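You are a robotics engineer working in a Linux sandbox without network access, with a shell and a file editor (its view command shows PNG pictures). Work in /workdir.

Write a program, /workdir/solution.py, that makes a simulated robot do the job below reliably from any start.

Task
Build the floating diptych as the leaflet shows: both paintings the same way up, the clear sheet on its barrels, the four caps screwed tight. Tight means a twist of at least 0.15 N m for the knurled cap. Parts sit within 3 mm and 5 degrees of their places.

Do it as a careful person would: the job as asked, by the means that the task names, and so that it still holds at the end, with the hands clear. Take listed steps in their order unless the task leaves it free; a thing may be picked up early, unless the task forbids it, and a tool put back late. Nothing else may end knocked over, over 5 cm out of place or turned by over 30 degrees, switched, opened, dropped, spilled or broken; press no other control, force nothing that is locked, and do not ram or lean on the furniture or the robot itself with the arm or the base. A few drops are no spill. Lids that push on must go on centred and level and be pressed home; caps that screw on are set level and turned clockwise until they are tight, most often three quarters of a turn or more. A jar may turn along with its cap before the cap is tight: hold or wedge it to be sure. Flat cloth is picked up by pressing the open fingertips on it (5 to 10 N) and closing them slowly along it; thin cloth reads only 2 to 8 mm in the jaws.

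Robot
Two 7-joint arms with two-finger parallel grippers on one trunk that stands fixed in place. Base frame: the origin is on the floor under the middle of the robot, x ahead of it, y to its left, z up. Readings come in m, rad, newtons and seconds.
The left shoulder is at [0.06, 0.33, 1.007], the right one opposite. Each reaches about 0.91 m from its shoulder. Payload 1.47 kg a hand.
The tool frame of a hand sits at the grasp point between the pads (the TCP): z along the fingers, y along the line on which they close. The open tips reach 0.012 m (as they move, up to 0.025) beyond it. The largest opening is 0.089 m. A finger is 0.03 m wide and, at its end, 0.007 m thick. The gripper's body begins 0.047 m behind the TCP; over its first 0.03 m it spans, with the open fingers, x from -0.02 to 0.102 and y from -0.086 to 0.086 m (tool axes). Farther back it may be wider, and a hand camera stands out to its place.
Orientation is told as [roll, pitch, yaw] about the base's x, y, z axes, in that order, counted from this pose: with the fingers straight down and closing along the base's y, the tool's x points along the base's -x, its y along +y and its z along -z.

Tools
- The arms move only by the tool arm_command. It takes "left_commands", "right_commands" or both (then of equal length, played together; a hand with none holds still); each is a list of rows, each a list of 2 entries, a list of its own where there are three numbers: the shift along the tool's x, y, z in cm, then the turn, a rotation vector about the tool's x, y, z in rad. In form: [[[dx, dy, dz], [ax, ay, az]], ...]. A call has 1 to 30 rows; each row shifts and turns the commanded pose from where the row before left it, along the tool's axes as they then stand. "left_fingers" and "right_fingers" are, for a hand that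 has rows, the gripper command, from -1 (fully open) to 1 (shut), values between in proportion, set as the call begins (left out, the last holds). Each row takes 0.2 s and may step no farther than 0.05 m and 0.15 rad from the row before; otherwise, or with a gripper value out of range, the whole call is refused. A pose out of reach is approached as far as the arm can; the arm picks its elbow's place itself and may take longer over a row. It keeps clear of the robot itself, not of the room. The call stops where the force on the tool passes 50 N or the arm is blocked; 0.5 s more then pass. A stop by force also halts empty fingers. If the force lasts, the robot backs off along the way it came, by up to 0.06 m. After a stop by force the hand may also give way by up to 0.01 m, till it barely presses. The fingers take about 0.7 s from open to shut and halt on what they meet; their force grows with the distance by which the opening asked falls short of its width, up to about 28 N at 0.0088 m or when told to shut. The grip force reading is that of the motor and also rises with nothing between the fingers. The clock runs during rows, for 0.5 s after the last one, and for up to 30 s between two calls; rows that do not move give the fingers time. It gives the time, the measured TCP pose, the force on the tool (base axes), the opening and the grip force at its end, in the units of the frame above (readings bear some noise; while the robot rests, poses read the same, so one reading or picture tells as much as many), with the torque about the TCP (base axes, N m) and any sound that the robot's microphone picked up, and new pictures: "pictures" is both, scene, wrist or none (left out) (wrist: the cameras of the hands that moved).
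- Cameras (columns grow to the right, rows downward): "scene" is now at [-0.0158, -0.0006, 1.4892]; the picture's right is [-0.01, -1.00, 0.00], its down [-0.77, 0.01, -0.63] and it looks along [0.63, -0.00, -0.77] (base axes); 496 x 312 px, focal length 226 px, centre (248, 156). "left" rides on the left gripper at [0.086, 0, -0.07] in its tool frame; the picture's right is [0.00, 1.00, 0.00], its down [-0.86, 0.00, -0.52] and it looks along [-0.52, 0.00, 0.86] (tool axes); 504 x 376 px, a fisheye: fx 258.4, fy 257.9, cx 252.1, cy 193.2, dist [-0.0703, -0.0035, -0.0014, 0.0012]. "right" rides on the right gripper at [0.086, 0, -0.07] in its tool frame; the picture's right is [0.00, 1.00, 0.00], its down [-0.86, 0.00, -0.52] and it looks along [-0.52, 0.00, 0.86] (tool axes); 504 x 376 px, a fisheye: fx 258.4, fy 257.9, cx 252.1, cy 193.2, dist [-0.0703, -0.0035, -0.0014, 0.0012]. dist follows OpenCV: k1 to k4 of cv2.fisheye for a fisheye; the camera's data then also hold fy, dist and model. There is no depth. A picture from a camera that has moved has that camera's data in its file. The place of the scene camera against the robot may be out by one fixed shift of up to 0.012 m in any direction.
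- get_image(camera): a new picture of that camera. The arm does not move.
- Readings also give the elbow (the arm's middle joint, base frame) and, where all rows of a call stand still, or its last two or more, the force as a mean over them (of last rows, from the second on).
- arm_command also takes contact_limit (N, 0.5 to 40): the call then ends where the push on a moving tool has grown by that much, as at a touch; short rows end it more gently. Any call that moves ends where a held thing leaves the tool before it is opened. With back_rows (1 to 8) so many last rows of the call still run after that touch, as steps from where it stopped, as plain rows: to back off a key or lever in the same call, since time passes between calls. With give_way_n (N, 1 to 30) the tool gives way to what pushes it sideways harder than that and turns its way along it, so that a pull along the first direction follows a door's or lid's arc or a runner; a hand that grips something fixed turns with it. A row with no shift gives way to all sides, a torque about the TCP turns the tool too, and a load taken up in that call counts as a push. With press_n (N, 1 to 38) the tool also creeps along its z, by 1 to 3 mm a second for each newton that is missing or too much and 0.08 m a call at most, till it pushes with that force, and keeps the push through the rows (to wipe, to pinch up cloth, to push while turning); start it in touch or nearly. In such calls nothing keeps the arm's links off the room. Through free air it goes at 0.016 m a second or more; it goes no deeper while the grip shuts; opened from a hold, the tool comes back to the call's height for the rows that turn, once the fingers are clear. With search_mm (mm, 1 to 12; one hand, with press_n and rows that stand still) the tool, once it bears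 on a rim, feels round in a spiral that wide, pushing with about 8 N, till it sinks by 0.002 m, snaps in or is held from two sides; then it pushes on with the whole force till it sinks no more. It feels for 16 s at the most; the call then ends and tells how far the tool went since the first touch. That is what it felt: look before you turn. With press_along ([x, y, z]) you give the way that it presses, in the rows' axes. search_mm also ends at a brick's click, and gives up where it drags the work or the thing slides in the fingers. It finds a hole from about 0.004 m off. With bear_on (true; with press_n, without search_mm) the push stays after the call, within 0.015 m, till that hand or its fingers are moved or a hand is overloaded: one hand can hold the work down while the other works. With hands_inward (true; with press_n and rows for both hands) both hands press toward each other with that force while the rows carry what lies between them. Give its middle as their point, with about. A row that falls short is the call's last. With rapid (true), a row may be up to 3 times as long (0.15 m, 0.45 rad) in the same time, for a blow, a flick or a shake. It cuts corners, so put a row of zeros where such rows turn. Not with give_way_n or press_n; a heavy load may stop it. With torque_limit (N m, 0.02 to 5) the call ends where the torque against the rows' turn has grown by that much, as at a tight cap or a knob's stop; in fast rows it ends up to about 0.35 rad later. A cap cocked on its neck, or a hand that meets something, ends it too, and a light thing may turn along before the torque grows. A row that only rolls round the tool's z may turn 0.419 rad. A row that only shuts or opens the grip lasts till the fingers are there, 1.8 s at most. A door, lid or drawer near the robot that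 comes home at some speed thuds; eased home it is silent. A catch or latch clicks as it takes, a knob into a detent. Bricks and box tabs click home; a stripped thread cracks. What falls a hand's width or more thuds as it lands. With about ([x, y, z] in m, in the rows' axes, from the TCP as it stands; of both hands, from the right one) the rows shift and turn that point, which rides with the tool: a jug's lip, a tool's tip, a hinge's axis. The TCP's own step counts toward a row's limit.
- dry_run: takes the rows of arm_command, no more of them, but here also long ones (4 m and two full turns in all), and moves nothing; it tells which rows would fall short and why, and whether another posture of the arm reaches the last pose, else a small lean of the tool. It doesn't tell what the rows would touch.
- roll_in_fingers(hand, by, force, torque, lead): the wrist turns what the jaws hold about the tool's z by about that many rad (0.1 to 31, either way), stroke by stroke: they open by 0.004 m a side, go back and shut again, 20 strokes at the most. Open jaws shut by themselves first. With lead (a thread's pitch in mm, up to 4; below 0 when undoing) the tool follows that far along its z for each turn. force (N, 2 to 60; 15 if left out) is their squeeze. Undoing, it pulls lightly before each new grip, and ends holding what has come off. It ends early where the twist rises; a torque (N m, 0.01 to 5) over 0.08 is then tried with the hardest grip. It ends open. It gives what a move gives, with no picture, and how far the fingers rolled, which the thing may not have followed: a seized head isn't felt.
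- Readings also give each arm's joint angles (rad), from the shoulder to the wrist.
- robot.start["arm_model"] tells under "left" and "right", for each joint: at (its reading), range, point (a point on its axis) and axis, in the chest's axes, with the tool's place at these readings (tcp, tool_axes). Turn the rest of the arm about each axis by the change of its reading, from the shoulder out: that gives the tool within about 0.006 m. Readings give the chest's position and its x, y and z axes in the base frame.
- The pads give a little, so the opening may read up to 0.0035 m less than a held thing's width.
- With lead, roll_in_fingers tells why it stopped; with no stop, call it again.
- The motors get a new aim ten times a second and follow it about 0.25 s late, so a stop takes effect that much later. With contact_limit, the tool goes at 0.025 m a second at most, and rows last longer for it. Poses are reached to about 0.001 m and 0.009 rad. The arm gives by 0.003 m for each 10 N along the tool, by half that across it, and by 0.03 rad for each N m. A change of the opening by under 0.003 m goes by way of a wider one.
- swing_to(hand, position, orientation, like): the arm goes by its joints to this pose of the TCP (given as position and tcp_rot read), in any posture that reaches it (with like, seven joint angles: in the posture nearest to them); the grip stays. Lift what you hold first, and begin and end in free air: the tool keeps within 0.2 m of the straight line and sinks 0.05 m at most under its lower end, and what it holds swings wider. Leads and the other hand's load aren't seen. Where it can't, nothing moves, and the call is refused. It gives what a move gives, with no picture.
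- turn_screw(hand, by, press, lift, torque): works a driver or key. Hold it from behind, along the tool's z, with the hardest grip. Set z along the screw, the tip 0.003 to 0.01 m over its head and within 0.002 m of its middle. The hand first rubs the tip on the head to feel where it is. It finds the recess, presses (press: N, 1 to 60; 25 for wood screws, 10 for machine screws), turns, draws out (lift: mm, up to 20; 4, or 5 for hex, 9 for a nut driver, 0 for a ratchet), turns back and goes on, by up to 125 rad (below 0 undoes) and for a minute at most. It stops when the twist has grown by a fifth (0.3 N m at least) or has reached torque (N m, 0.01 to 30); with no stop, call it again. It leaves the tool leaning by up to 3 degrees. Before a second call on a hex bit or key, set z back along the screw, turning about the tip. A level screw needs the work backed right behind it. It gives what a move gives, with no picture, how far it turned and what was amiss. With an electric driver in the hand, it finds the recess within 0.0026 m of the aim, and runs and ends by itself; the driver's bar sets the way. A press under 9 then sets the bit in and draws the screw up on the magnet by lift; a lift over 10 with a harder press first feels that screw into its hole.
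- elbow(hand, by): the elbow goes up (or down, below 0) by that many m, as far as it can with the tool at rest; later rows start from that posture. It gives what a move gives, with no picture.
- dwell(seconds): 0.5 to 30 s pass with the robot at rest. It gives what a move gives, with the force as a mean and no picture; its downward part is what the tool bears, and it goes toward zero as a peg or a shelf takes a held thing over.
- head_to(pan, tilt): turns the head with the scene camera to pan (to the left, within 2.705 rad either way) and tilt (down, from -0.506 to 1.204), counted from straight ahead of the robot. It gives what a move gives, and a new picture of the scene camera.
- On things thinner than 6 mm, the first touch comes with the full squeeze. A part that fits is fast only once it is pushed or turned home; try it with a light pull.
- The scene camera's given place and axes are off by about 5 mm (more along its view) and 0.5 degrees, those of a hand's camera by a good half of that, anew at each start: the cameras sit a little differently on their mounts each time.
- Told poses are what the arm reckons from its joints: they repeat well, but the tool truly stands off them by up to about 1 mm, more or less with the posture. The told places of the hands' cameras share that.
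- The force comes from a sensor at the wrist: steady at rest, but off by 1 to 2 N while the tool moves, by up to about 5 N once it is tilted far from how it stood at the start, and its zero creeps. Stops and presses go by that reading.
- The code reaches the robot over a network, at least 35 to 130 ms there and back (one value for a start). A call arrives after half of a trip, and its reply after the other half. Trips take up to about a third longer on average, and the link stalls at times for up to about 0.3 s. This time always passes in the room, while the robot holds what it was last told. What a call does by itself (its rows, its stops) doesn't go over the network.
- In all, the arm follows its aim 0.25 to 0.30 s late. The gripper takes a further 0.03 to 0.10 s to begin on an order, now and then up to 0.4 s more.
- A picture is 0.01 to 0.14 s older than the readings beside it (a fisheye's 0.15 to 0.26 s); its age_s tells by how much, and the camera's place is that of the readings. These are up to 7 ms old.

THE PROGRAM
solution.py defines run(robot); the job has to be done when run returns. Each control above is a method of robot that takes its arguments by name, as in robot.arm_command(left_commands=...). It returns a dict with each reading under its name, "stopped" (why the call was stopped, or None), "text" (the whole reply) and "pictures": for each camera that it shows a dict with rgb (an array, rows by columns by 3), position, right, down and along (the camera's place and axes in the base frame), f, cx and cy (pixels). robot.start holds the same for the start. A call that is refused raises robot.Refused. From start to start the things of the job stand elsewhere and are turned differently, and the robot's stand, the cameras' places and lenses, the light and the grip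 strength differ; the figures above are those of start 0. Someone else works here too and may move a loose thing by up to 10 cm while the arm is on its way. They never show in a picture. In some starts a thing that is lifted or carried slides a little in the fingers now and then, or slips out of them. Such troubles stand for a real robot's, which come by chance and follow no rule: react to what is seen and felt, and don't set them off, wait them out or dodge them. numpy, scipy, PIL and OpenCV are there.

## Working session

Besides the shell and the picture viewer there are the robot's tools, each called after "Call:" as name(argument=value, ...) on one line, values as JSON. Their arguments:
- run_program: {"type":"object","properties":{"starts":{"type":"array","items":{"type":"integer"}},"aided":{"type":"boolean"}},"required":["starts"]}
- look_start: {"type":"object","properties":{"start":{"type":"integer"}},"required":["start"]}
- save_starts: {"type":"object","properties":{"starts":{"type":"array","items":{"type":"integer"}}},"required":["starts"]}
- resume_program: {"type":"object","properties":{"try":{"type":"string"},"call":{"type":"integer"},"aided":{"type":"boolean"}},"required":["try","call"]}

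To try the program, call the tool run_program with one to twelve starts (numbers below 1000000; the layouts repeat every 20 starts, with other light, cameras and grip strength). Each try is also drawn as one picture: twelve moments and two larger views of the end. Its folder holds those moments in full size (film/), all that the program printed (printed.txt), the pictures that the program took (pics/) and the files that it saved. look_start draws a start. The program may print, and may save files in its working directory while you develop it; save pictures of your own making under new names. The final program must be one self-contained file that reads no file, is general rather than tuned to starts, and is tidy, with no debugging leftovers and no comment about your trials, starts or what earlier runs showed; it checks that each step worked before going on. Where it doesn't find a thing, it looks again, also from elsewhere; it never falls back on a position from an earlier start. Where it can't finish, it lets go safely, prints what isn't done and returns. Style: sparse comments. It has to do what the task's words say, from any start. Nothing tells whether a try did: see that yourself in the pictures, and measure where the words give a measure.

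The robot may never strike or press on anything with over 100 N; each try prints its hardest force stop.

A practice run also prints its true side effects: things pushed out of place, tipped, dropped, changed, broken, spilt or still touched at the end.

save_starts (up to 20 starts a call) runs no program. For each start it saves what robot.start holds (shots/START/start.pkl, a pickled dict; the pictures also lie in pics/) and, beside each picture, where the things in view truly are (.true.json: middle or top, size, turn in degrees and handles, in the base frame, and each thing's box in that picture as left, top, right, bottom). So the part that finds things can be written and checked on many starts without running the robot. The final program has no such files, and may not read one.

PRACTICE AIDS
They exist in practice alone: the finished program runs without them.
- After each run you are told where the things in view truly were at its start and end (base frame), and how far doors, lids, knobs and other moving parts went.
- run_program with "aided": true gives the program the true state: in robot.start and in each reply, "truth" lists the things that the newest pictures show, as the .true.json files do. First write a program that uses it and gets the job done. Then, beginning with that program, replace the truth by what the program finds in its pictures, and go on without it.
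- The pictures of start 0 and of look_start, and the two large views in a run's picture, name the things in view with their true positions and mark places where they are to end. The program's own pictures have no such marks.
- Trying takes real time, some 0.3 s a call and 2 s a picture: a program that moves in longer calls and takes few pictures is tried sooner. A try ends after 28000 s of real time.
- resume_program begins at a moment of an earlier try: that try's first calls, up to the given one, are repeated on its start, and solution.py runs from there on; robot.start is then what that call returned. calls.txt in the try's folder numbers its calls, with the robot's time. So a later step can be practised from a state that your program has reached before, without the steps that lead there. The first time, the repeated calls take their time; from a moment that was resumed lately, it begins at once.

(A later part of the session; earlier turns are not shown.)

```bash
cd /workdir && ls && wc -l src/*.py && cat src/10_head.py src/20_view.py
```

```text
build.py
chk.py
ds.py
ed.py
mont.py
mounts.pkl
pics
rp.py
runs
shots
solution.py
src
src_v1
start0
t1.py
t10.py
t11.py
t12.py
t13.py
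t14.py
t15.py
t16.py
t17.py
t18.py
t19.py
t2.py
t20.py
t21.py
t22.py
t3.py
t4.py
t5.py
t6.py
t7.py
t8.py
t9.py
tr.py
v
vt.py
  183 src/10_head.py
  235 src/20_view.py
  134 src/30_shapes.py
  174 src/40_scene.py
  178 src/50_arm.py
  475 src/60_job.py
  183 src/70_sheet.py
   41 src/base0.py
  103 src/base1.py
   28 src/cam.py
   73 src/debug.py
 1807 total
"""Builds the floating diptych: paintings, spacer barrels, clear sheet, knurled caps.

Poses come from fitting the things' outlines to pictures of the hand cameras, whose mounts
are first calibrated on the plaque. One hand fetches each small part; both carry the sheet.
"""
import copy
import functools
import itertools
import math
from dataclasses import dataclass
from typing import Callable

import cv2
import numpy as np
from scipy.ndimage import gaussian_filter1d, maximum_filter
from scipy.spatial.transform import Rotation

cv2.setNumThreads(1)

PI = math.pi
EX, EY, EZ = np.eye(3)

# The kit, in metres. Boxes are given by half sizes; the plaque's x points to the paintings' skies.
KIT = {"summer": 1, "evening": 1, "barrel": 4, "cap": 4}
PLAQUE = np.array([0.080, 0.110, 0.009])
BEVEL = 0.001
POCKET = np.array([0.046, 0.029, 0.002])
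POCKET_Y = {"summer": 0.037, "evening": -0.037}
STUDS = [np.array([x, y, 0.0]) for x in (0.06, -0.06) for y in (0.09, -0.09)]
STUD_R, STUD_HEIGHT = 0.0025, 0.033
CANVAS = np.array([0.045, 0.028, 0.0075])
BORDER = 0.002
SHEET = np.array([0.080, 0.110, 0.002])
SHEET_RIM = np.array([0.001, 0.001, 0.0002])
BOARD = np.array([0.165, 0.440, 0.0045])
BARREL_R, BARREL_BORE, BARREL_H = 0.0095, 0.0033, 0.022
CAP_R, CAP_H = 0.0125, 0.014
THREAD_LENGTH, THREAD_LEAD_MM = 0.003, 0.8
LEAFLET_HALF_WIDTH, LEAFLET_HEIGHT, LEAFLET_DEPTH, LEAFLET_LEAN = 0.21, 0.265, 0.195, 0.48
TABLE_GUESS = 0.74

HAND_CAMERA = np.array([0.086, 0.0, -0.07])
FULL_OPENING = 0.0889
CRUISE = 0.07
TIGHT = 0.22
BITE, SQUEEZE = 0.018, 0.004
NOTCH = (BITE + 2 * SHEET[2]) / math.sqrt(2)
PROBES = [radius * np.array([math.cos(a), math.sin(a), 0]) for radius, count in ((0.0, 1), (0.0013, 6), (0.0026, 11))
          for a in np.arange(count) * 2 * PI / count]


class Mishap(Exception):
    """A step went wrong and can be tried again."""


class Stuck(Exception):
    """The job can't be finished."""


# ---------------------------------------------------------------- geometry

def rot(vector):
    return cv2.Rodrigues(np.asarray(vector, float))[0]


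def rotvec(matrix):
    return Rotation.from_matrix(matrix).as_rotvec()


def norm(v):
    return np.linalg.norm(v, axis=-1)


def unit(v):
    return v / (norm(v)[..., None] + 1e-12)


def wrap(angle):
    return (angle + PI) % (2 * PI) - PI


def heading(v):
    return math.atan2(v[1], v[0])


def apart(a, b):
    return math.hypot(a[0] - b[0], a[1] - b[1])


def corners(half):
    return np.array(list(itertools.product((-1, 1), repeat=3))) * half


def turn_between(a, b):
    """The shortest rotation vector from one unit vector to another."""
    return unit(np.cross(a, b)) * math.acos(np.clip(a @ b, -1, 1))


def yaws(middle, count, step):
    return [rot(EZ * (middle + k * step)) for k in range(-count, count + 1)]


def tool_axes(facing, pitch=0.0):
    """Fingers down and the camera toward facing; pitch raises the camera's side."""
    return rot(EZ * facing) @ rot(-EY * pitch) @ np.diag([1.0, -1.0, -1.0])


@dataclass
class Pose:
    p: np.ndarray
    R: np.ndarray

    @staticmethod
    def flat(p, yaw=0.0):
        return Pose(np.array(p, float), rot(EZ * yaw))

    def __matmul__(self, other):
        return Pose(self.at(other.p), self.R @ other.R)

    def at(self, local):
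        return self.p + np.asarray(local) @ self.R.T

    def local(self, points):
        return (np.asarray(points) - self.p) @ self.R

    def inverse(self):
        return Pose(-self.p @ self.R, self.R.T)

    def moved(self, shift):
        return Pose(self.p + shift, self.R)

    def levelled(self):
        return Pose(self.p, rot(turn_between(self.R[:, 2], EZ)) @ self.R)

    def toward(self, other, share):
        return Pose(self.p + share * (other.p - self.p), self.R @ rot(share * rotvec(self.R.T @ other.R)))

    def angle_to(self, other):
        return float(norm(rotvec(self.R.T @ other.R)))

    @property
    def yaw(self):
        return heading(self.R[:, 0])

    @property
    def tilt(self):
        return math.acos(min(1.0, abs(self.R[2, 2])))


def solid(pose, half, round_=False):
    """A box, or a cylinder along z, as a function that gives the distance of points from it."""
    def distance(points):
        q = np.abs(pose.local(points))
        beyond = np.stack([norm(q[..., :2]), q[..., 2]], -1) - half[1:] if round_ else q - half
        return norm(np.maximum(beyond, 0)) + np.minimum(beyond.max(-1), 0)
    return distance


def fingertip(width):
    """How far the fingertips reach beyond the TCP at this opening."""
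    return float(np.interp(width, [0, 0.012, 0.025, 0.04, 0.056, 0.07, 0.089],
                           [0.0245, 0.0254, 0.0254, 0.0245, 0.022, 0.0189, 0.0124]))


def finger_blocks(width):
    """The fingers and their links as (low, high) corners in tool axes."""
    tip, half = fingertip(width), width / 2
    return [(np.minimum(a, b), np.maximum(a, b)) for s in (-1, 1) for a, b in (
        ([-0.015, s * half, tip - 0.012], [0.015, s * (half + 0.0075), tip]),
        ([-0.016, s * half, tip - 0.05], [0.016, s * (half + 0.011), tip - 0.012]),
        ([-0.018, s * half, tip - 0.07], [0.018, s * (half + 0.026), tip - 0.042]),
        ([-0.018, s * half, -0.085], [0.018, s * (half + 0.046), tip - 0.06]))]


@functools.lru_cache(maxsize=None)
def hand_points(*widths):
    """Points that fill the hand, with its fingers at these openings, in tool axes."""
    blocks = [(low, high, 0.012 if high[2] > -0.02 else 0.025) for w in widths for low, high in finger_blocks(w)]
    blocks += [([-0.022, -0.046, -0.15], [0.04, 0.046, -0.047], 0.035),
               ([0.04, -0.025, -0.105], [0.104, 0.025, -0.047], 0.025),
               ([-0.042, -0.042, -0.30], [0.042, 0.042, -0.12], 0.045)]
    return np.array([point for low, high, step in blocks for point in itertools.product(
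        *(np.linspace(a, b, math.ceil((b - a) / step) + 1) for a, b in zip(low, high)))])


# ---------------------------------------------------------------- pictures

class View:
    """A picture with its camera. The mount is the camera's true offset from its told pose."""

    def __init__(self, picture, mount=None, tool=None, width=None):
        self.image = picture["rgb"].astype(np.float32)
        u, _, vt = np.linalg.svd(np.array([picture[k] for k in ("right", "down", "along")], float).T)
        self.told = Pose(np.array(picture["position"], float) if tool is None else tool.at(HAND_CAMERA), u @ vt)
        self.focal = np.array([picture["f"], picture.get("fy", picture["f"])])
        self.centre = np.array([picture["cx"], picture["cy"]]) - 0.5
        self.dist = picture.get("dist")
        self.tool, self.width = tool, width
        self.set_mount(np.zeros(6) if mount is None else mount)
        self.clear = np.ones(self.image.shape[:2], np.uint8)
        if tool is not None:
            self.hide_hand()
        self.clear[[0, -1], :] = self.clear[:, [0, -1]] = 0

    def set_mount(self, mount):
        self.eye = self.told @ Pose(mount[:3], rot(mount[3:]))

    def hide_hand(self):
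        rows, columns = np.indices(self.clear.shape)
        self.clear[np.hypot(columns - self.centre[0], rows - self.centre[1]) > 0.99 * self.focal[0]] = 0
        self.clear[int(self.centre[1] + 0.53 * self.focal[1]):] = 0
        for low, high in finger_blocks(self.width):
            self.hide(self.tool.at((low + high) / 2 + corners((high - low) / 2)))

    def hide(self, points):
        """Leaves out the part of the picture that the hull of these points covers."""
        hull = cv2.convexHull(np.clip(self.project(points), -2000, 2000).round().astype(np.int32))
        cv2.fillConvexPoly(self.clear, hull, 0)

    def without(self, hulls):
        view = copy.copy(self)
        view.clear = self.clear.copy()
        for points in hulls:
            view.hide(points)
        return view

    def project(self, points):
        q = self.eye.local(points)
        if self.dist is None:
            return q[..., :2] / np.maximum(q[..., 2:], 1e-3) * self.focal + self.centre
        radius = np.hypot(q[..., 0], q[..., 1]) + 1e-12
        angle = np.minimum(np.arctan2(radius, q[..., 2]), 1.6)
        bent = angle * np.polyval([*self.dist[::-1], 1], angle ** 2)
        return q[..., :2] * (bent / radius)[..., None] * self.focal + self.centre

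    def slide(self, point, z):
        """The point at height z that lies on the same line of sight."""
        ray = np.asarray(point) - self.eye.p
        return self.eye.p + ray * (z - self.eye.p[2]) / ray[..., 2:]

    def sample(self, uv):
        """Colours at these pixel places (an array of rows), and whether each is unhidden."""
        uv = uv.astype(np.float32)
        return (cv2.remap(self.image, uv, None, cv2.INTER_LINEAR),
                cv2.remap(self.clear, uv, None, cv2.INTER_NEAREST) > 0)

    def laid_flat(self, middle, half_count, step):
        """The picture on the level plane through middle; rows run along x and columns along y."""
        x, y = (np.arange(-n, n + 1) * step for n in half_count)
        uv = self.project(middle + np.stack(np.broadcast_arrays(x[:, None], y, 0.0), -1))
        colours, clear = self.sample(cv2.resize(uv, None, fx=2, fy=2))
        clear = cv2.erode(clear.astype(np.float32), np.ones((5, 5)))[::2, ::2]
        return cv2.resize(colours, uv.shape[1::-1], interpolation=cv2.INTER_AREA), clear


# ---------------------------------------------------------------- fitting outlines

LIGHT = np.array([0.3, 0.5, 0.2])
WARM = np.array([1.0, 0.0, -1.0])
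GOLD = np.array([0.5, 0.5, -1.0])
GREEN = np.array([-0.6, 1.4, -0.6])


def edge(points, along, outward, tint):
    """Outline samples: place, direction, the side on which the tint falls off, and the tint."""
    return np.stack(np.broadcast_arrays(points, along, outward, tint), 1)


def sides(half):
    """A rectangle's sides as (outward normal, its distance, direction, half length)."""
    return [(s * n, half[i], t, half[1 - i]) for i, (n, t) in enumerate(((EX, EY), (EY, EX))) for s in (-1, 1)]


def line(middle, along, half, outward, tint, spacing):
    steps = np.linspace(-half, half, max(2, round(2 * half / spacing) + 1))
    return edge(middle + steps[:, None] * along, along, outward, tint)


def ring(centre, radius, tint, count, dark_inside=False):
    angle = np.arange(count) * 2 * PI / count
    out = np.stack([np.cos(angle), np.sin(angle), 0 * angle], 1)
    return edge(centre + radius * out, np.cross(EZ, out), -out if dark_inside else out, tint)


def turned_outline(eye, profile, tint, count):
    """The silhouette of a round part, from the (radius, height) corners of its profile."""
    sight = unit(eye)
    u = unit(np.cross(sight, EZ + [1e-3, 2e-3, 0]))
    angle = np.arange(72) * PI / 36
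    out = np.stack([np.cos(angle), np.sin(angle), 0 * angle], 1)
    rims = np.concatenate([radius * out + height * EZ for radius, height in profile])
    flat = (rims - eye) @ np.stack([u, np.cross(sight, u)], 1) / ((eye - rims) @ sight)[:, None]
    order = cv2.convexHull((flat * 1e3).astype(np.float32), returnPoints=False).ravel()
    order = np.r_[order, order[0]]
    run = np.r_[0, np.cumsum(norm(np.diff(flat[order], axis=0)))]
    points = np.stack([np.interp(np.arange(count) * run[-1] / count, run, c) for c in rims[order].T], 1)
    along = np.roll(points, -1, 0) - np.roll(points, 1, 0)
    return [edge(points, unit(along), unit(points), tint)]


@dataclass
class Fit:
    pose: Pose
    share: float
    count: int
    error: np.ndarray
    mount: np.ndarray = None

    def good(self, share=0.6, count=12):
        return self.share >= share and self.count >= count


def find_edges(view, pose, outline, reach):
    """Looks across each outline sample for the strongest edge within reach pixels."""
    samples = np.concatenate(outline(pose.local(view.eye.p)))
    local, tint = samples[:, 0], samples[:, 3]
    uv = view.project(pose.at(local))
    along = unit(view.project(pose.at(local + 1e-4 * samples[:, 1])) - uv)
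    normal = along[:, ::-1] * [1, -1]
    normal *= np.sign(((view.project(pose.at(local + 1e-4 * samples[:, 2])) - uv) * normal).sum(1))[:, None]
    steps = np.arange(-reach - 2, reach + 2.01, 0.5)
    across = uv[:, None] + steps[:, None] * normal[:, None]
    colours, clear = zip(*(view.sample(across + k * along[:, None]) for k in (-1, 0, 1)))
    colours, clear = np.mean(colours, 0), clear[1]
    slope = -gaussian_filter1d(colours, 1.5, axis=1, order=1, mode="nearest") * 2
    fall = (slope * tint[:, None]).sum(-1) / (colours.mean((1, 2))[:, None] + 25)
    peak = np.zeros_like(clear)
    peak[:, 1:-1] = (fall[:, 1:-1] >= fall[:, :-2]) & (fall[:, 1:-1] > fall[:, 2:])
    merit = np.minimum(fall, 0.12) * np.exp(-0.5 * (steps / reach) ** 2) * (peak & clear & (np.abs(steps) <= reach))
    rows, best = np.arange(len(uv)), np.clip(np.argmax(merit, 1), 1, len(steps) - 2)
    before, at, after = (fall[rows, best + k] for k in (-1, 0, 1))
    offset = steps[best] + 0.25 * (before - after) / np.minimum(before - 2 * at + after, -1e-9)
    weight = np.clip((at - 0.008) / 0.03, 0, 1) * (merit[rows, best] > 0)
    usable = clear[:, np.abs(steps) <= 2.5].all(1)
    found = uv + np.clip(offset, -reach, reach)[:, None] * normal
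    return local[usable], normal[usable], found[usable], weight[usable]


def fit(views, outline, start, spread, reaches=(6, 3, 2), axes=np.eye(3), mount=None, blur=0.25):
    """Fits a pose to the pictures, within the spread (shift, then turn) about the start.

    With a mount given, the camera's mount is fitted as well. A last unknown takes up the
    blur that widens bright shapes.
    """
    prior = np.r_[spread, blur, [0.005] * 3 + [0.01] * 3 if mount is not None else []]
    x, pose = np.zeros(len(prior)), start
    weight = residual = np.zeros(0)
    normal_matrix = np.diag(prior ** -2)
    for reach in reaches:
        seen = [find_edges(view, pose, outline, reach) for view in views]
        if sum(len(s[0]) for s in seen) < 4:
            return Fit(start, 0.0, 0, prior[:6], mount)
        for _ in range(4):
            rows, residual = [], []
            for view, (local, normal, found, _) in zip(views, seen):
                points = pose.at(local)
                uv = view.project(points)
                g = np.stack([((view.project(points + 1e-5 * e) - uv) * normal).sum(1) for e in np.eye(3)], 1) / 1e-5
                row = [g @ axes, np.cross(points - pose.p, g) @ axes, np.ones((len(g), 1))]
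                if mount is not None:
                    row += [-g @ view.eye.R, -np.cross(points - view.eye.p, g) @ view.eye.R]
                rows.append(np.hstack(row))
                residual.append(((found - uv) * normal).sum(1) - x[6])
            jacobian, residual = np.vstack(rows), np.concatenate(residual)
            weight = np.concatenate([s[3] for s in seen])
            robust = weight / (1 + (residual / (0.22 * reach)) ** 2) / 0.5 ** 2
            normal_matrix = jacobian.T @ (jacobian * robust[:, None]) + np.diag(prior ** -2)
            x += np.linalg.solve(normal_matrix, jacobian.T @ (robust * residual) - x / prior ** 2)
            pose = Pose(start.p + axes @ x[:3], rot(axes @ x[3:6]) @ start.R)
            if mount is not None:
                for view in views:
                    view.set_mount(mount + x[7:])
    agree = (np.abs(residual) < 0.9) & (weight > 0.15)
    error = np.sqrt(np.diag(np.linalg.inv(normal_matrix)))[:6]
    return Fit(pose, float(agree.mean()), int(agree.sum()), error, None if mount is None else mount + x[7:])


def level_spread(shift, height, turn):
    return [shift, shift, height, 1e-5, 1e-5, turn]


def search(view, outline, middle, half, step, turns, count=1, least=0.15, top=0.0):
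    """Slides an outline over the picture, laid flat at top over middle; gives (score, pose) pairs."""
    shapes, level = [], middle + EZ * top
    for turn in turns:
        pose = Pose(middle, turn)
        samples = np.concatenate(outline(pose.local(view.eye.p)))
        points = pose.at(samples[:, 0])
        flat = view.slide(points, level[2])
        along, outward = (view.slide(points + 1e-4 * samples[:, k] @ pose.R.T, level[2]) - flat for k in (1, 2))
        normal = np.cross(along, EZ)
        normal *= np.sign((normal * outward).sum(1))[:, None]
        sector = np.round(np.arctan2(normal[:, 1], normal[:, 0]) * 8 / PI).astype(int) % 16
        shapes.append((np.round((flat - middle)[:, :2] / step).astype(int), sector, samples[:, 3]))
    margin = np.max([np.abs(offsets).max(0) for offsets, _, _ in shapes], 0)
    inner = np.round(np.broadcast_to(half, 2) / step).astype(int)
    colours, clear = view.laid_flat(level, inner + margin, step)
    slopes = np.stack(np.gradient(colours, axis=(0, 1)), 2) / (colours.mean(-1) + 25)[..., None, None]
    slopes *= clear[..., None, None]
    responses, size = {}, 2 * inner + 1
    best, best_turn = np.full(size, -1.0, np.float32), np.zeros(size, int)
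    for index, shape in enumerate(shapes):
        total, seen = np.zeros((2, *size), np.float32)
        for offset, sector, tint in zip(*shape):
            key = sector, tuple(tint)
            if key not in responses:
                fall = -(slopes[:, :, 0] * math.cos(sector * PI / 8) + slopes[:, :, 1] * math.sin(sector * PI / 8))
                fall = fall @ tint
                responses[key] = (fall / (np.abs(fall) + 0.03)).astype(np.float32)
            window = tuple(slice(a, a + n) for a, n in zip(offset + margin, size))
            total += responses[key][window]
            seen += clear[window]
        score = total / np.maximum(seen, 0.7 * len(shape[0]))
        best_turn[score > best] = index
        best = np.maximum(best, score)
    tops = np.argwhere((best >= maximum_filter(best, int(margin.min()) | 1)) & (best > least))
    tops = sorted(map(tuple, tops), key=lambda at: -best[at])[:count]
    return [(float(best[at]), Pose(middle + np.r_[(at - inner) * step, 0], turns[best_turn[at]])) for at in tops]
```

```bash
cd /workdir && cat src/30_shapes.py src/40_scene.py src/50_arm.py
```

```text
# ---------------------------------------------------------------- the things' outlines

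def plaque_skyline(eye):
    """The bevelled edges that face away from the camera; the origin is the middle of the top face."""
    return [line(n * (d - BEVEL) if d - eye @ n > eye[2] else n * d - EZ * BEVEL, t, length - 0.003, n, WARM, 0.005)
            for n, d, t, length in sides(PLAQUE) if eye @ n < d]


def plaque_outline(eye):
    return plaque_skyline(eye) + [line(n * d - (n + EZ) * BEVEL / 2, t, length - 0.003, n, LIGHT + WARM, 0.008)
                                  for n, d, t, length in sides(PLAQUE) if eye @ n >= d]


def empty_plaque_outline(eye):
    return plaque_outline(eye) + [line(EY * y + n * d, t, length - 0.004, n, LIGHT, 0.008)
                                  for y in POCKET_Y.values() for n, d, t, length in sides(POCKET)]


def board_outline(eye):
    return [line(n * d, t, length - 0.01, n, -WARM, 0.012) for n, d, t, length in sides(BOARD)]


def leaflet_outline(eye, share=1.0):
    """The leaflet's origin is the middle of its foot; it leans back along x."""
    up = np.array([math.sin(LEAFLET_LEAN), 0, math.cos(LEAFLET_LEAN)])
    half = share * LEAFLET_HEIGHT / up[2] / 2
    return [line(0.001 * EZ, EY, LEAFLET_HALF_WIDTH, -up, LIGHT, 0.012),
            *(line(s * LEAFLET_HALF_WIDTH * EY + half * up, up, half, s * EY, LIGHT, 0.008) for s in (-1, 1))]


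def sheet_outline(eye):
    """The foot of each side that faces the camera, else its top edge."""
    half = SHEET + SHEET_RIM
    return [line(n * d + EZ * half[2] * np.sign(d - eye @ n), t, length - 0.003, n, GREEN, 0.005)
            for n, d, t, length in sides(half)]


def stud_outline(eye):
    return turned_outline(eye, [(STUD_R, -STUD_HEIGHT / 2), (STUD_R, STUD_HEIGHT / 2)], LIGHT, 36)


def painting_outline(eye):
    """Both edges of the white border, but not the outer one above a side that faces the camera."""
    return [line(EZ * CANVAS[2] + n * (d - inset), t, length - 0.004, way * n, LIGHT, 0.004)
            for n, d, t, length in sides(CANVAS) for inset, way in ((0, 1), (BORDER, -1))
            if inset or eye @ n < d + 0.03 * eye[2]]


def barrel_outline(eye):
    top = EZ * BARREL_H / 2
    return [ring(top, BARREL_R, LIGHT, 24), ring(top, BARREL_BORE, LIGHT, 16, dark_inside=True)]


def lying_barrel_outline(eye):
    """A barrel on its side, with its axis along x."""
    turn = rot(EY * PI / 2 * (1 if eye[0] > 0 else -1))
    parts = turned_outline(eye @ turn, [(BARREL_R, -BARREL_H / 2), (BARREL_R, BARREL_H / 2)], LIGHT, 24)
    return [np.concatenate([part[:, :3] @ turn.T, part[:, 3:]], 1) for part in parts]


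def cap_outline(eye):
    half = CAP_H / 2
    profile = [(CAP_R - 0.001, -half), (CAP_R, 0.001 - half), (CAP_R, half - 0.001), (CAP_R - 0.001, half)]
    return turned_outline(eye, profile, GOLD, 40)


@dataclass(frozen=True, eq=False)
class Kind:
    """A kind of loose part: its shape, how it is searched for and how it is gripped."""
    name: str
    outline: Callable
    half: np.ndarray
    round: bool
    face: float
    turns: list
    step: float
    least_score: float
    tilts: tuple
    opening: float
    tip_height: float

    @property
    def width(self):
        return 2 * self.half[1]

    def extent(self, axes, direction):
        """How far the part reaches from its centre in this direction."""
        d = np.abs(direction @ axes)
        return float(np.hypot(*d[:2]) * self.half[0] + d[2] * self.half[2] if self.round else d @ self.half)


PAINTING = Kind("painting", painting_outline, CANVAS, False, face=CANVAS[2], turns=yaws(0, 22, PI / 45),
                step=0.0015, least_score=0.19, tilts=(0.1, 0.19, 0.28), opening=0.074, tip_height=0.006)
BARREL = Kind("barrel", barrel_outline, np.array([BARREL_R, BARREL_R, BARREL_H / 2]), True, face=BARREL_H / 2,
              turns=[np.eye(3)], step=0.0012, least_score=0.45, tilts=(), opening=0.034, tip_height=0.007)
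CAP = Kind("cap", cap_outline, np.array([CAP_R, CAP_R, CAP_H / 2]), True, face=0.0,
           turns=[np.eye(3)], step=0.0015, least_score=0.6, tilts=(0.58,), opening=0.042, tip_height=0.003)
LYING = Kind("barrel", lying_barrel_outline, np.array([BARREL_H / 2, BARREL_R, BARREL_R]), False, face=0.0,
             turns=yaws(0, 6, PI / 13), step=0.0015, least_score=0.42, tilts=(), opening=0.036, tip_height=0.003)


@dataclass(eq=False)
class Part:
    kind: Kind
    pose: Pose
    name: str
    score: float = 1.0

    def rank(self):
        return self.score + {PAINTING: 0.35, LYING: -0.2}.get(self.kind, 0.0)

    def solid(self):
        return solid(self.pose, self.kind.half, self.kind.round)

    def hull(self, margin=0.0):
        return self.pose.at(corners(self.kind.half + margin))


def read_painting(view, part):
    """Names a painting by the hues of its ends and turns its x to the sky; false if they are alike."""
    patch = np.array([[x, y, CANVAS[2]] for x in (0.028, 0.033, 0.038) for y in np.linspace(-0.02, 0.02, 7)])
    hues = []
    for end in (1, -1):
        colours, _ = view.sample(view.project(part.pose.at(patch * [end, 1, 1]))[None])
        red, green, blue = np.log(np.median(colours[0], 0) + 3)
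        hues.append(np.array([red - green, blue - green]))
    match = {"summer": (hues[0] - hues[1]) @ [0.0, 1.0], "evening": (hues[0] - hues[1]) @ [0.95, -0.3]}
    part.name = max(match, key=lambda name: abs(match[name]))
    if match[part.name] < 0:
        part.pose = part.pose @ Pose.flat([0, 0, 0], PI)
    log("read", part.name, {k: round(float(v), 2) for k, v in match.items()})
    return abs(match[part.name]) > 0.25


# ---------------------------------------------------------------- what lies where

class Scene:
    """The board, plaque, leaflet and sheet, the loose parts and the parts built in so far."""

    def __init__(self):
        self.board = self.plaque = self.leaflet = self.sheet = None
        self.sheet_on = False
        self.sightings = []
        self.seats = []

    @property
    def loose(self):
        """The likeliest sightings, as many of each name as are still to be built in."""
        ranked = sorted(self.sightings, key=Part.rank, reverse=True)
        return [part for name, count in KIT.items() for part in
                [p for p in ranked if p.name == name][:count - sum(seat.name == name for seat in self.seats)]]

    @property
    def table(self):
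        return self.board.p[2] - 2 * BOARD[2]

    @property
    def cruise(self):
        return self.board.p[2] + CRUISE

    def built(self):
        return [Part(part.kind, self.plaque @ part.pose, part.name) for part in self.seats]

    def ledges(self):
        """The raised surfaces, from low to high, as (top face, half size, height of the step)."""
        top = self.plaque.moved(EZ * (BARREL_H + 2 * SHEET[2]) * self.sheet_on)
        return [(self.board, BOARD, 2 * BOARD[2]), (top, PLAQUE, top.p[2] - self.board.p[2])]

    def height(self, point):
        tops = [top.p[2] for top, half, _ in self.ledges() if (np.abs(top.local(point)) < half)[:2].all()]
        return max(tops, default=self.table)

    def on_table(self, point):
        x, y, _ = self.board.local(point)
        return -BOARD[0] - 0.06 < x < BOARD[0] + 0.28 and abs(y) < BOARD[1] + 0.25

    def leaflet_hull(self):
        back = LEAFLET_HEIGHT * math.tan(LEAFLET_LEAN)
        return self.leaflet.at([[x, s * (LEAFLET_HALF_WIDTH + 0.003), z] for s in (-1, 1)
                                for x, z in ((-0.003, 0), (back, LEAFLET_HEIGHT), (LEAFLET_DEPTH, 0))])

    def from_leaflet(self, points):
        half = np.array([LEAFLET_DEPTH / 2, LEAFLET_HALF_WIDTH, LEAFLET_HEIGHT / 2])
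        block = solid(self.leaflet @ Pose.flat(half * [1, 0, 1]), half)(points)
        face = self.leaflet.local(points) @ [-math.cos(LEAFLET_LEAN), 0, math.sin(LEAFLET_LEAN)]
        return np.maximum(block, face) - 0.005

    def room(self, points, but=None):
        """The least distance from these points to anything that stands on the table."""
        points = points.reshape(-1, 3)
        least = self.from_leaflet(points).min()
        low = points[points[:, 2] < self.cruise + 0.02]
        if len(low):
            solids = [part.solid() for part in self.loose + self.built() if part is not but]
            solids += [solid(self.plaque.moved(-EZ * 0.013), PLAQUE)]
            solids += [solid(self.plaque @ Pose.flat(stud), np.array([0.003, 0.003, STUD_HEIGHT]), True) for stud in STUDS]
            if self.sheet is not None and not self.sheet_on:
                solids += [solid(self.sheet.moved(-EZ * 0.023), SHEET + EZ * 0.023)]
            least = min(least, *(distance(low).min() for distance in solids))
        return least

    def headroom(self, points):
        """The least height of these points over the surface below them."""
        floor = np.full(len(points), self.table)
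        for top, half, _ in self.ledges():
            floor[(np.abs(top.local(points)) < half + 0.002)[:, :2].all(1)] = top.p[2]
        return (points[:, 2] - floor).min()

    def level_rests(self, view, kind, seen):
        """Where a part on this line of sight would stand on each surface that can bear it."""
        rests = []
        for level in (self.table, *(top.p[2] for top, _, _ in self.ledges())):
            p = view.slide(seen.at(EZ * kind.face), level + kind.half[2] + kind.face) - EZ * kind.face
            rest = Pose(p, seen.levelled().R)
            footprint = rest.at(corners(kind.half - 0.004))
            if any(abs(self.height(p + nudge) - level) < 1e-4 for nudge in corners(0.004)) \
                    and max(map(self.height, footprint)) < level + 1e-4:
                rests.append(rest)
        return rests

    def tipped_rests(self, view, kind, seen):
        """How a part on this line of sight would lie if it leant on the edge of the board or plaque."""
        rests = []
        for top, half, drop in self.ledges():
            local = top.local(seen.p)[:2]
            beyond = np.abs(local) - half[:2]
            way = np.maximum(beyond, 0) if beyond.min() > 0 else beyond == beyond.max()
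            outward = top.R[:, :2] @ unit(way * np.sign(local))
            extent = kind.extent(seen.R, outward)
            if -0.006 < beyond.max() < extent + 0.004:
                for tilt in kind.tilts:
                    axes = rot(np.cross(EZ, outward) * tilt) @ seen.R
                    z = top.p[2] - drop + kind.extent(axes, EZ)
                    rests.append(Pose(view.slide(seen.at(EZ * kind.face), z + kind.face) - axes[:, 2] * kind.face, axes))
        return rests

    def spot(self, view, kinds, middle, half, on_plaque=False):
        """Notes the loose parts that the picture shows about middle."""
        hulls = [self.leaflet_hull(), *(part.hull(0.002) for part in self.built())]
        if not on_plaque:
            hulls.append(self.plaque.at(corners(PLAQUE + 0.002) - EZ * PLAQUE[2]))
        view = view.without(hulls)
        for kind in kinds:
            centre = np.r_[middle[:2], self.table + BOARD[2] + kind.half[2]]
            for score, pose in search(view, kind.outline, centre, half, kind.step, kind.turns, 8, kind.least_score, kind.face):
                found = fit([view], kind.outline, pose, level_spread(0.004, 0.004, 0.1), (3, 2))
                if not (self.on_table(pose.p) and found.good(0.35, 25 if kind is PAINTING else 9)):
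                    continue
                pose = (self.level_rests(view, kind, found.pose) or [found.pose])[0]
                part = Part(kind, pose, kind.name, (score - kind.least_score) * found.share)
                if kind is not PAINTING or read_painting(view, part):
                    self.note(part)

    def note(self, new):
        """Of two sightings in one place, keeps the likelier."""
        def covers(a, b):
            doubtful = a.kind is PAINTING and b.kind is not PAINTING and a.score < 0.1
            return not doubtful and a.solid()(np.r_[b.pose.p[:2], a.pose.p[2]]) < 0.008

        rivals = [old for old in self.sightings if covers(old, new) or covers(new, old)]
        if all(new.rank() > old.rank() for old in rivals):
            self.sightings = [old for old in self.sightings if old not in rivals] + [new]

    def forget(self, part):
        self.sightings = [other for other in self.sightings if other is not part]

    def examine(self, view, part):
        """Measures a part from close by; tells whether it is still there."""
        kind = part.kind
        view = view.without([self.leaflet_hull(), *(built.hull() for built in self.built())])
        turns = kind.turns if kind.round else yaws(part.pose.yaw, 3, 0.05 if kind is PAINTING else 0.15)
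        found = search(view, kind.outline, part.pose.p, 0.012, 0.001, turns, top=kind.face)
        if not found:
            return False
        seen, tries = found[0][1], []
        for rest in self.level_rests(view, kind, seen):
            level = fit([view], kind.outline, rest, level_spread(0.003, 0.001, 0.1), (3, 2, 2))
            pose = Pose(view.slide(level.pose.at(EZ * kind.face), rest.p[2] + kind.face) - EZ * kind.face, level.pose.R)
            tries.append((level.share + 0.06 - 50 * abs(level.pose.p[2] - rest.p[2]), pose, level))
        rests = self.tipped_rests(view, kind, seen)
        for rest in rests + [seen] * (kind is PAINTING or not (rests or tries)):
            for _, pose in search(view, kind.outline, rest.p, 0.008, 0.001, [rest.R], top=kind.face):
                tipped = fit([view], kind.outline, pose, [0.004, 0.004, 0.002, 0.1, 0.1, 0.05], (5, 4, 3, 2, 2))
                tries.append((tipped.share, tipped.pose, tipped))
        if not tries:
            return False
        _, pose, best = max(tries, key=lambda entry: entry[0])
        log("examine", part.name, [(round(float(m), 2), round(p.tilt, 2), round(f.share, 2), f.count) for m, p, f in tries], round(found[0][0], 2), pose.p, round(pose.yaw, 2))
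        if not best.good({PAINTING: 0.75, BARREL: 0.75, CAP: 0.6, LYING: 0.45}[kind]):
            return False
        part.pose, part.score = pose, 1.0
        return read_painting(view, part) if kind is PAINTING else found[0][0] > kind.least_score - 0.1

    def track_plaque(self, view, hidden=()):
        """Measures the plaque anew; gives how far it is from where it was, or None if it isn't seen."""
        view = view.without([*hidden, *(part.hull() for part in self.loose + self.built() if part.kind is not PAINTING)])
        before = self.plaque
        found = fit([view], plaque_outline, before, level_spread(0.0015, 1e-5, 0.015), (5, 3, 2), blur=1e-3)
        if not found.good(0.65, 20):
            for _, pose in search(view, plaque_outline, before.p, 0.13, 0.002, yaws(before.yaw, 16, 0.035), least=0.35):
                found = fit([view], plaque_outline, pose, level_spread(0.004, 1e-5, 0.04), (6, 3, 2), blur=1e-3)
        log("plaque", (found.pose.p - before.p) * 1000, round(found.pose.yaw, 4), round(found.share, 2), found.count, found.error[:2] * 1000)
        if not found.good(0.65, 20):
            return None
        self.plaque = found.pose
        return max(apart(self.plaque.at(stud), before.at(stud)) for stud in STUDS)


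# ---------------------------------------------------------------- the arms

WRIST_LENGTH, WRIST_OFFSET, ARM_SPAN = 0.247, 0.076, 0.636
TWIST_LIMIT = 2.7
ROW_SHIFT, ROW_TURN, ROWS = 0.045, 0.14, 30


def divide(between, start, goal, shift=ROW_SHIFT):
    """Poses from between(share) that lie no more than a row apart."""
    count = max(1, math.ceil(max(norm(goal.p - start.p) / shift, start.angle_to(goal) / ROW_TURN)))
    while True:
        poses = [between(k / count) for k in range(1, count)] + [goal]
        if all(a.angle_to(b) < ROW_TURN * 1.05 for a, b in zip([start] + poses, poses)):
            return poses
        count += 1 + count // 8


def rows(poses):
    steps = [a.inverse() @ b for a, b in zip(poses, poses[1:])]
    return [[(step.p * 100).tolist(), rotvec(step.R).tolist()] for step in steps]


def play(paths, opening=None, rest=0, **options):
    """Moves the arms along their paths together; gives why they stopped short, if they did."""
    length = max(map(len, paths.values())) + rest
    paths = {arm: [arm.pose, *path] for arm, path in paths.items()}
    paths = {arm: (path + path[-1:] * length)[:length + 1] for arm, path in paths.items()}
    for first in range(0, length, ROWS):
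        orders = {arm.side + "_commands": rows(path[first:first + ROWS + 1]) for arm, path in paths.items()}
        if opening is not None:
            orders.update({arm.side + "_fingers": 1 - 2 * opening / FULL_OPENING for arm in paths})
        reply = next(iter(paths)).robot.arm_command(**orders, **options)
        for arm in paths:
            arm.read(reply)
        log.move(paths, first, options, reply)
        if reply["stopped"]:
            return reply["stopped"]
    return None


def move(goals, shift=ROW_SHIFT, **options):
    """Straight moves of one hand or of both in step."""
    count = max(len(divide(functools.partial(arm.pose.toward, goal), arm.pose, goal, shift)) for arm, goal in goals.items())
    return play({arm: [arm.pose.toward(goal, (k + 1) / count) for k in range(count)] for arm, goal in goals.items()}, **options)


def lower(goals, top, force=4.0):
    """Takes the hands to top above their goals, then straight down; tells whether they touched."""
    heights = [top, *np.linspace(top, 0, math.ceil(top / 0.004) + 1)]
    stopped = play({arm: [goal.moved(EZ * z) for z in heights] for arm, goal in goals.items()}, contact_limit=force)
    if stopped and "as much as was asked" not in stopped:
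        raise Mishap(stopped)
    return bool(stopped)


class Arm:
    def __init__(self, robot, side, scene):
        self.robot, self.side, self.scene = robot, side, scene
        self.sign = 1 if side == "left" else -1
        self.shoulder = np.add(robot.start["chest position"], robot.start["arm_model"][side]["point"][1])
        self.home = Pose(self.shoulder + [0.24, self.sign * 0.2, 0.02], tool_axes(0.0))
        self.mount = np.zeros(6)
        self.load = np.zeros((0, 3))
        self.read(robot.start)

    def read(self, reply):
        axes = Rotation.from_euler("xyz", reply[self.side + "_tcp_rot"]).as_matrix() @ tool_axes(PI)
        self.pose = Pose(np.array(reply[self.side + "_position"], float), axes)
        self.width = reply[self.side + "_width"]
        self.force = np.array(reply[self.side + "_force"], float)

    def look(self):
        reply = self.robot.get_image(camera=self.side)
        log.picture(self, reply)
        return View(reply["pictures"][self.side], self.mount, self.pose, self.width)

    def move(self, goal, **options):
        return move({self: goal}, **options)

    def set_fingers(self, opening):
        return play({self: []}, opening, rest=4)

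    def swing_home(self):
        """Brings the arm into the posture that all later moves keep: elbow up, camera outward."""
        like = [-self.sign * self.azimuth(self.home), -0.3, 0, 2.1, 0, 1.3, 0]
        orientation = Rotation.from_matrix(self.home.R @ tool_axes(PI).T).as_euler("xyz")
        self.read(self.robot.swing_to(hand=self.side, position=self.home.p.tolist(), orientation=orientation.tolist(), like=like))

    def azimuth(self, pose):
        return heading(pose.p - WRIST_LENGTH * pose.R[:, 2] - self.shoulder)

    def posture(self, pose):
        """The tool's lean from straight down, and its twist from facing away from the shoulder."""
        lean = turn_between(-EZ, pose.R[:, 2])
        return lean, wrap(heading(rot(-lean) @ pose.R[:, 0]) - self.azimuth(pose))

    def posed(self, p, lean, twist):
        azimuth = self.azimuth(Pose(p, rot(lean) @ tool_axes(0.0)))
        return Pose(p, rot(lean) @ tool_axes(azimuth + twist))

    def wrist_joint(self, pose):
        outward = self.posed(pose.p, self.posture(pose)[0], 0.0).R[:, 0]
        return pose.p - WRIST_LENGTH * pose.R[:, 2] - WRIST_OFFSET * outward

    def reaches(self, pose, slack=0.0):
        wrist = pose.p - WRIST_LENGTH * pose.R[:, 2]
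        return (norm(self.wrist_joint(pose) - self.shoulder) < ARM_SPAN + slack
                and apart(wrist, self.shoulder) > 0.16 - 2 * slack
                and abs(self.posture(pose)[1]) < TWIST_LIMIT + 20 * slack)

    def leaning(self, pose, about):
        """The pose, turned about a point by the least lean that brings it within reach."""
        axis = np.cross(unit((pose.p - self.shoulder) * [1, 1, 0]), EZ)
        for angle in sorted(np.arange(-0.4, 0.9, 0.08), key=abs):
            leant = Pose(about + rot(axis * angle) @ (pose.p - about), rot(axis * angle) @ pose.R)
            if self.reaches(leant):
                return leant
        raise Mishap("a viewpoint is out of reach")

    def points(self, pose, *widths):
        joint = self.wrist_joint(pose) + 0.055 * np.r_[np.eye(3), -np.eye(3), unit(corners(1))]
        return np.r_[pose.at(np.r_[hand_points(*(round(w, 3) for w in widths or [self.width])), self.load]), joint]

    def raised(self, pose, *widths):
        """The pose straight above at which hand and load pass over everything but the leaflet."""
        return pose.moved(EZ * max(0.0, self.scene.cruise - self.points(pose, *widths)[:, 2].min()))

    def arc(self, start, goal):
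        (lean_a, twist_a), (lean_b, twist_b) = self.posture(start), self.posture(goal)
        return divide(lambda s: self.posed(start.p + s * (goal.p - start.p), lean_a + s * (lean_b - lean_a),
                                           twist_a + s * (twist_b - twist_a)), start, goal)

    def route(self, goal, widths):
        """A way at cruising height to the goal, with detours if the leaflet or the shoulder is in between."""
        start = self.raised(self.pose, *widths)

        def gap(pose):
            return self.scene.from_leaflet(self.points(pose, *widths)).min()

        needed = min(0.02, gap(start) - 0.002, gap(goal) - 0.002)
        aside = [np.zeros(3)] + [self.scene.leaflet.R @ way * length for length in (0.07, 0.15) for way in
                                 (-EX, self.sign * EY, unit(self.sign * EY - EX), EX)]
        for first, last in sorted(itertools.product(aside, aside), key=lambda pair: norm(np.array(pair)).sum()):
            stops = [self.pose, start, start.moved(first), goal.moved(last), goal]
            path = [self.raised(pose, *widths) if leg else pose for leg, (a, b) in enumerate(zip(stops, stops[1:]))
                    if norm(a.p - b.p) + a.angle_to(b) > 1e-6 for pose in self.arc(a, b)]
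            if all(self.reaches(pose, 0.01) and gap(pose) >= min(needed, gap(self.pose)) for pose in path):
                return path or [goal]
        raise Mishap("there is no clear way for the hand")

    def travel(self, goal, opening=None):
        """Goes over the table to the goal, or to cruising height above it, and comes to rest."""
        widths = (self.width, opening or self.width)
        goal = self.raised(goal, *widths)
        path = self.route(goal, widths)
        path = [pose for a, b in zip([self.pose] + path, path) for pose in divide(functools.partial(a.toward, b), a, b, 0.049)]
        stopped = play({self: path}, opening, rest=2)
        if not stopped and not self.is_at(goal, 0.003):
            stopped = self.move(goal, rest=3)
        if stopped or not self.is_at(goal, 0.01):
            raise Mishap(stopped or "the hand fell short")

    def is_at(self, pose, within):
        return norm(self.pose.p - pose.p) < within and self.pose.angle_to(pose) < 7 * within

    def lower(self, goal, top, force=4.0):
        """Comes straight down on the goal from top above it; gives how far short it stopped."""
        if not self.is_at(goal.moved(EZ * top), 0.008):
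            self.move(goal.moved(EZ * top), shift=0.02)
        lower({self: goal}, top, force)
        return self.pose.p[2] - goal.p[2]

    def let_go(self, opening):
        self.set_fingers(min(opening, FULL_OPENING))
        self.load = np.zeros((0, 3))
        self.move(self.raised(self.pose), rest=2)
```

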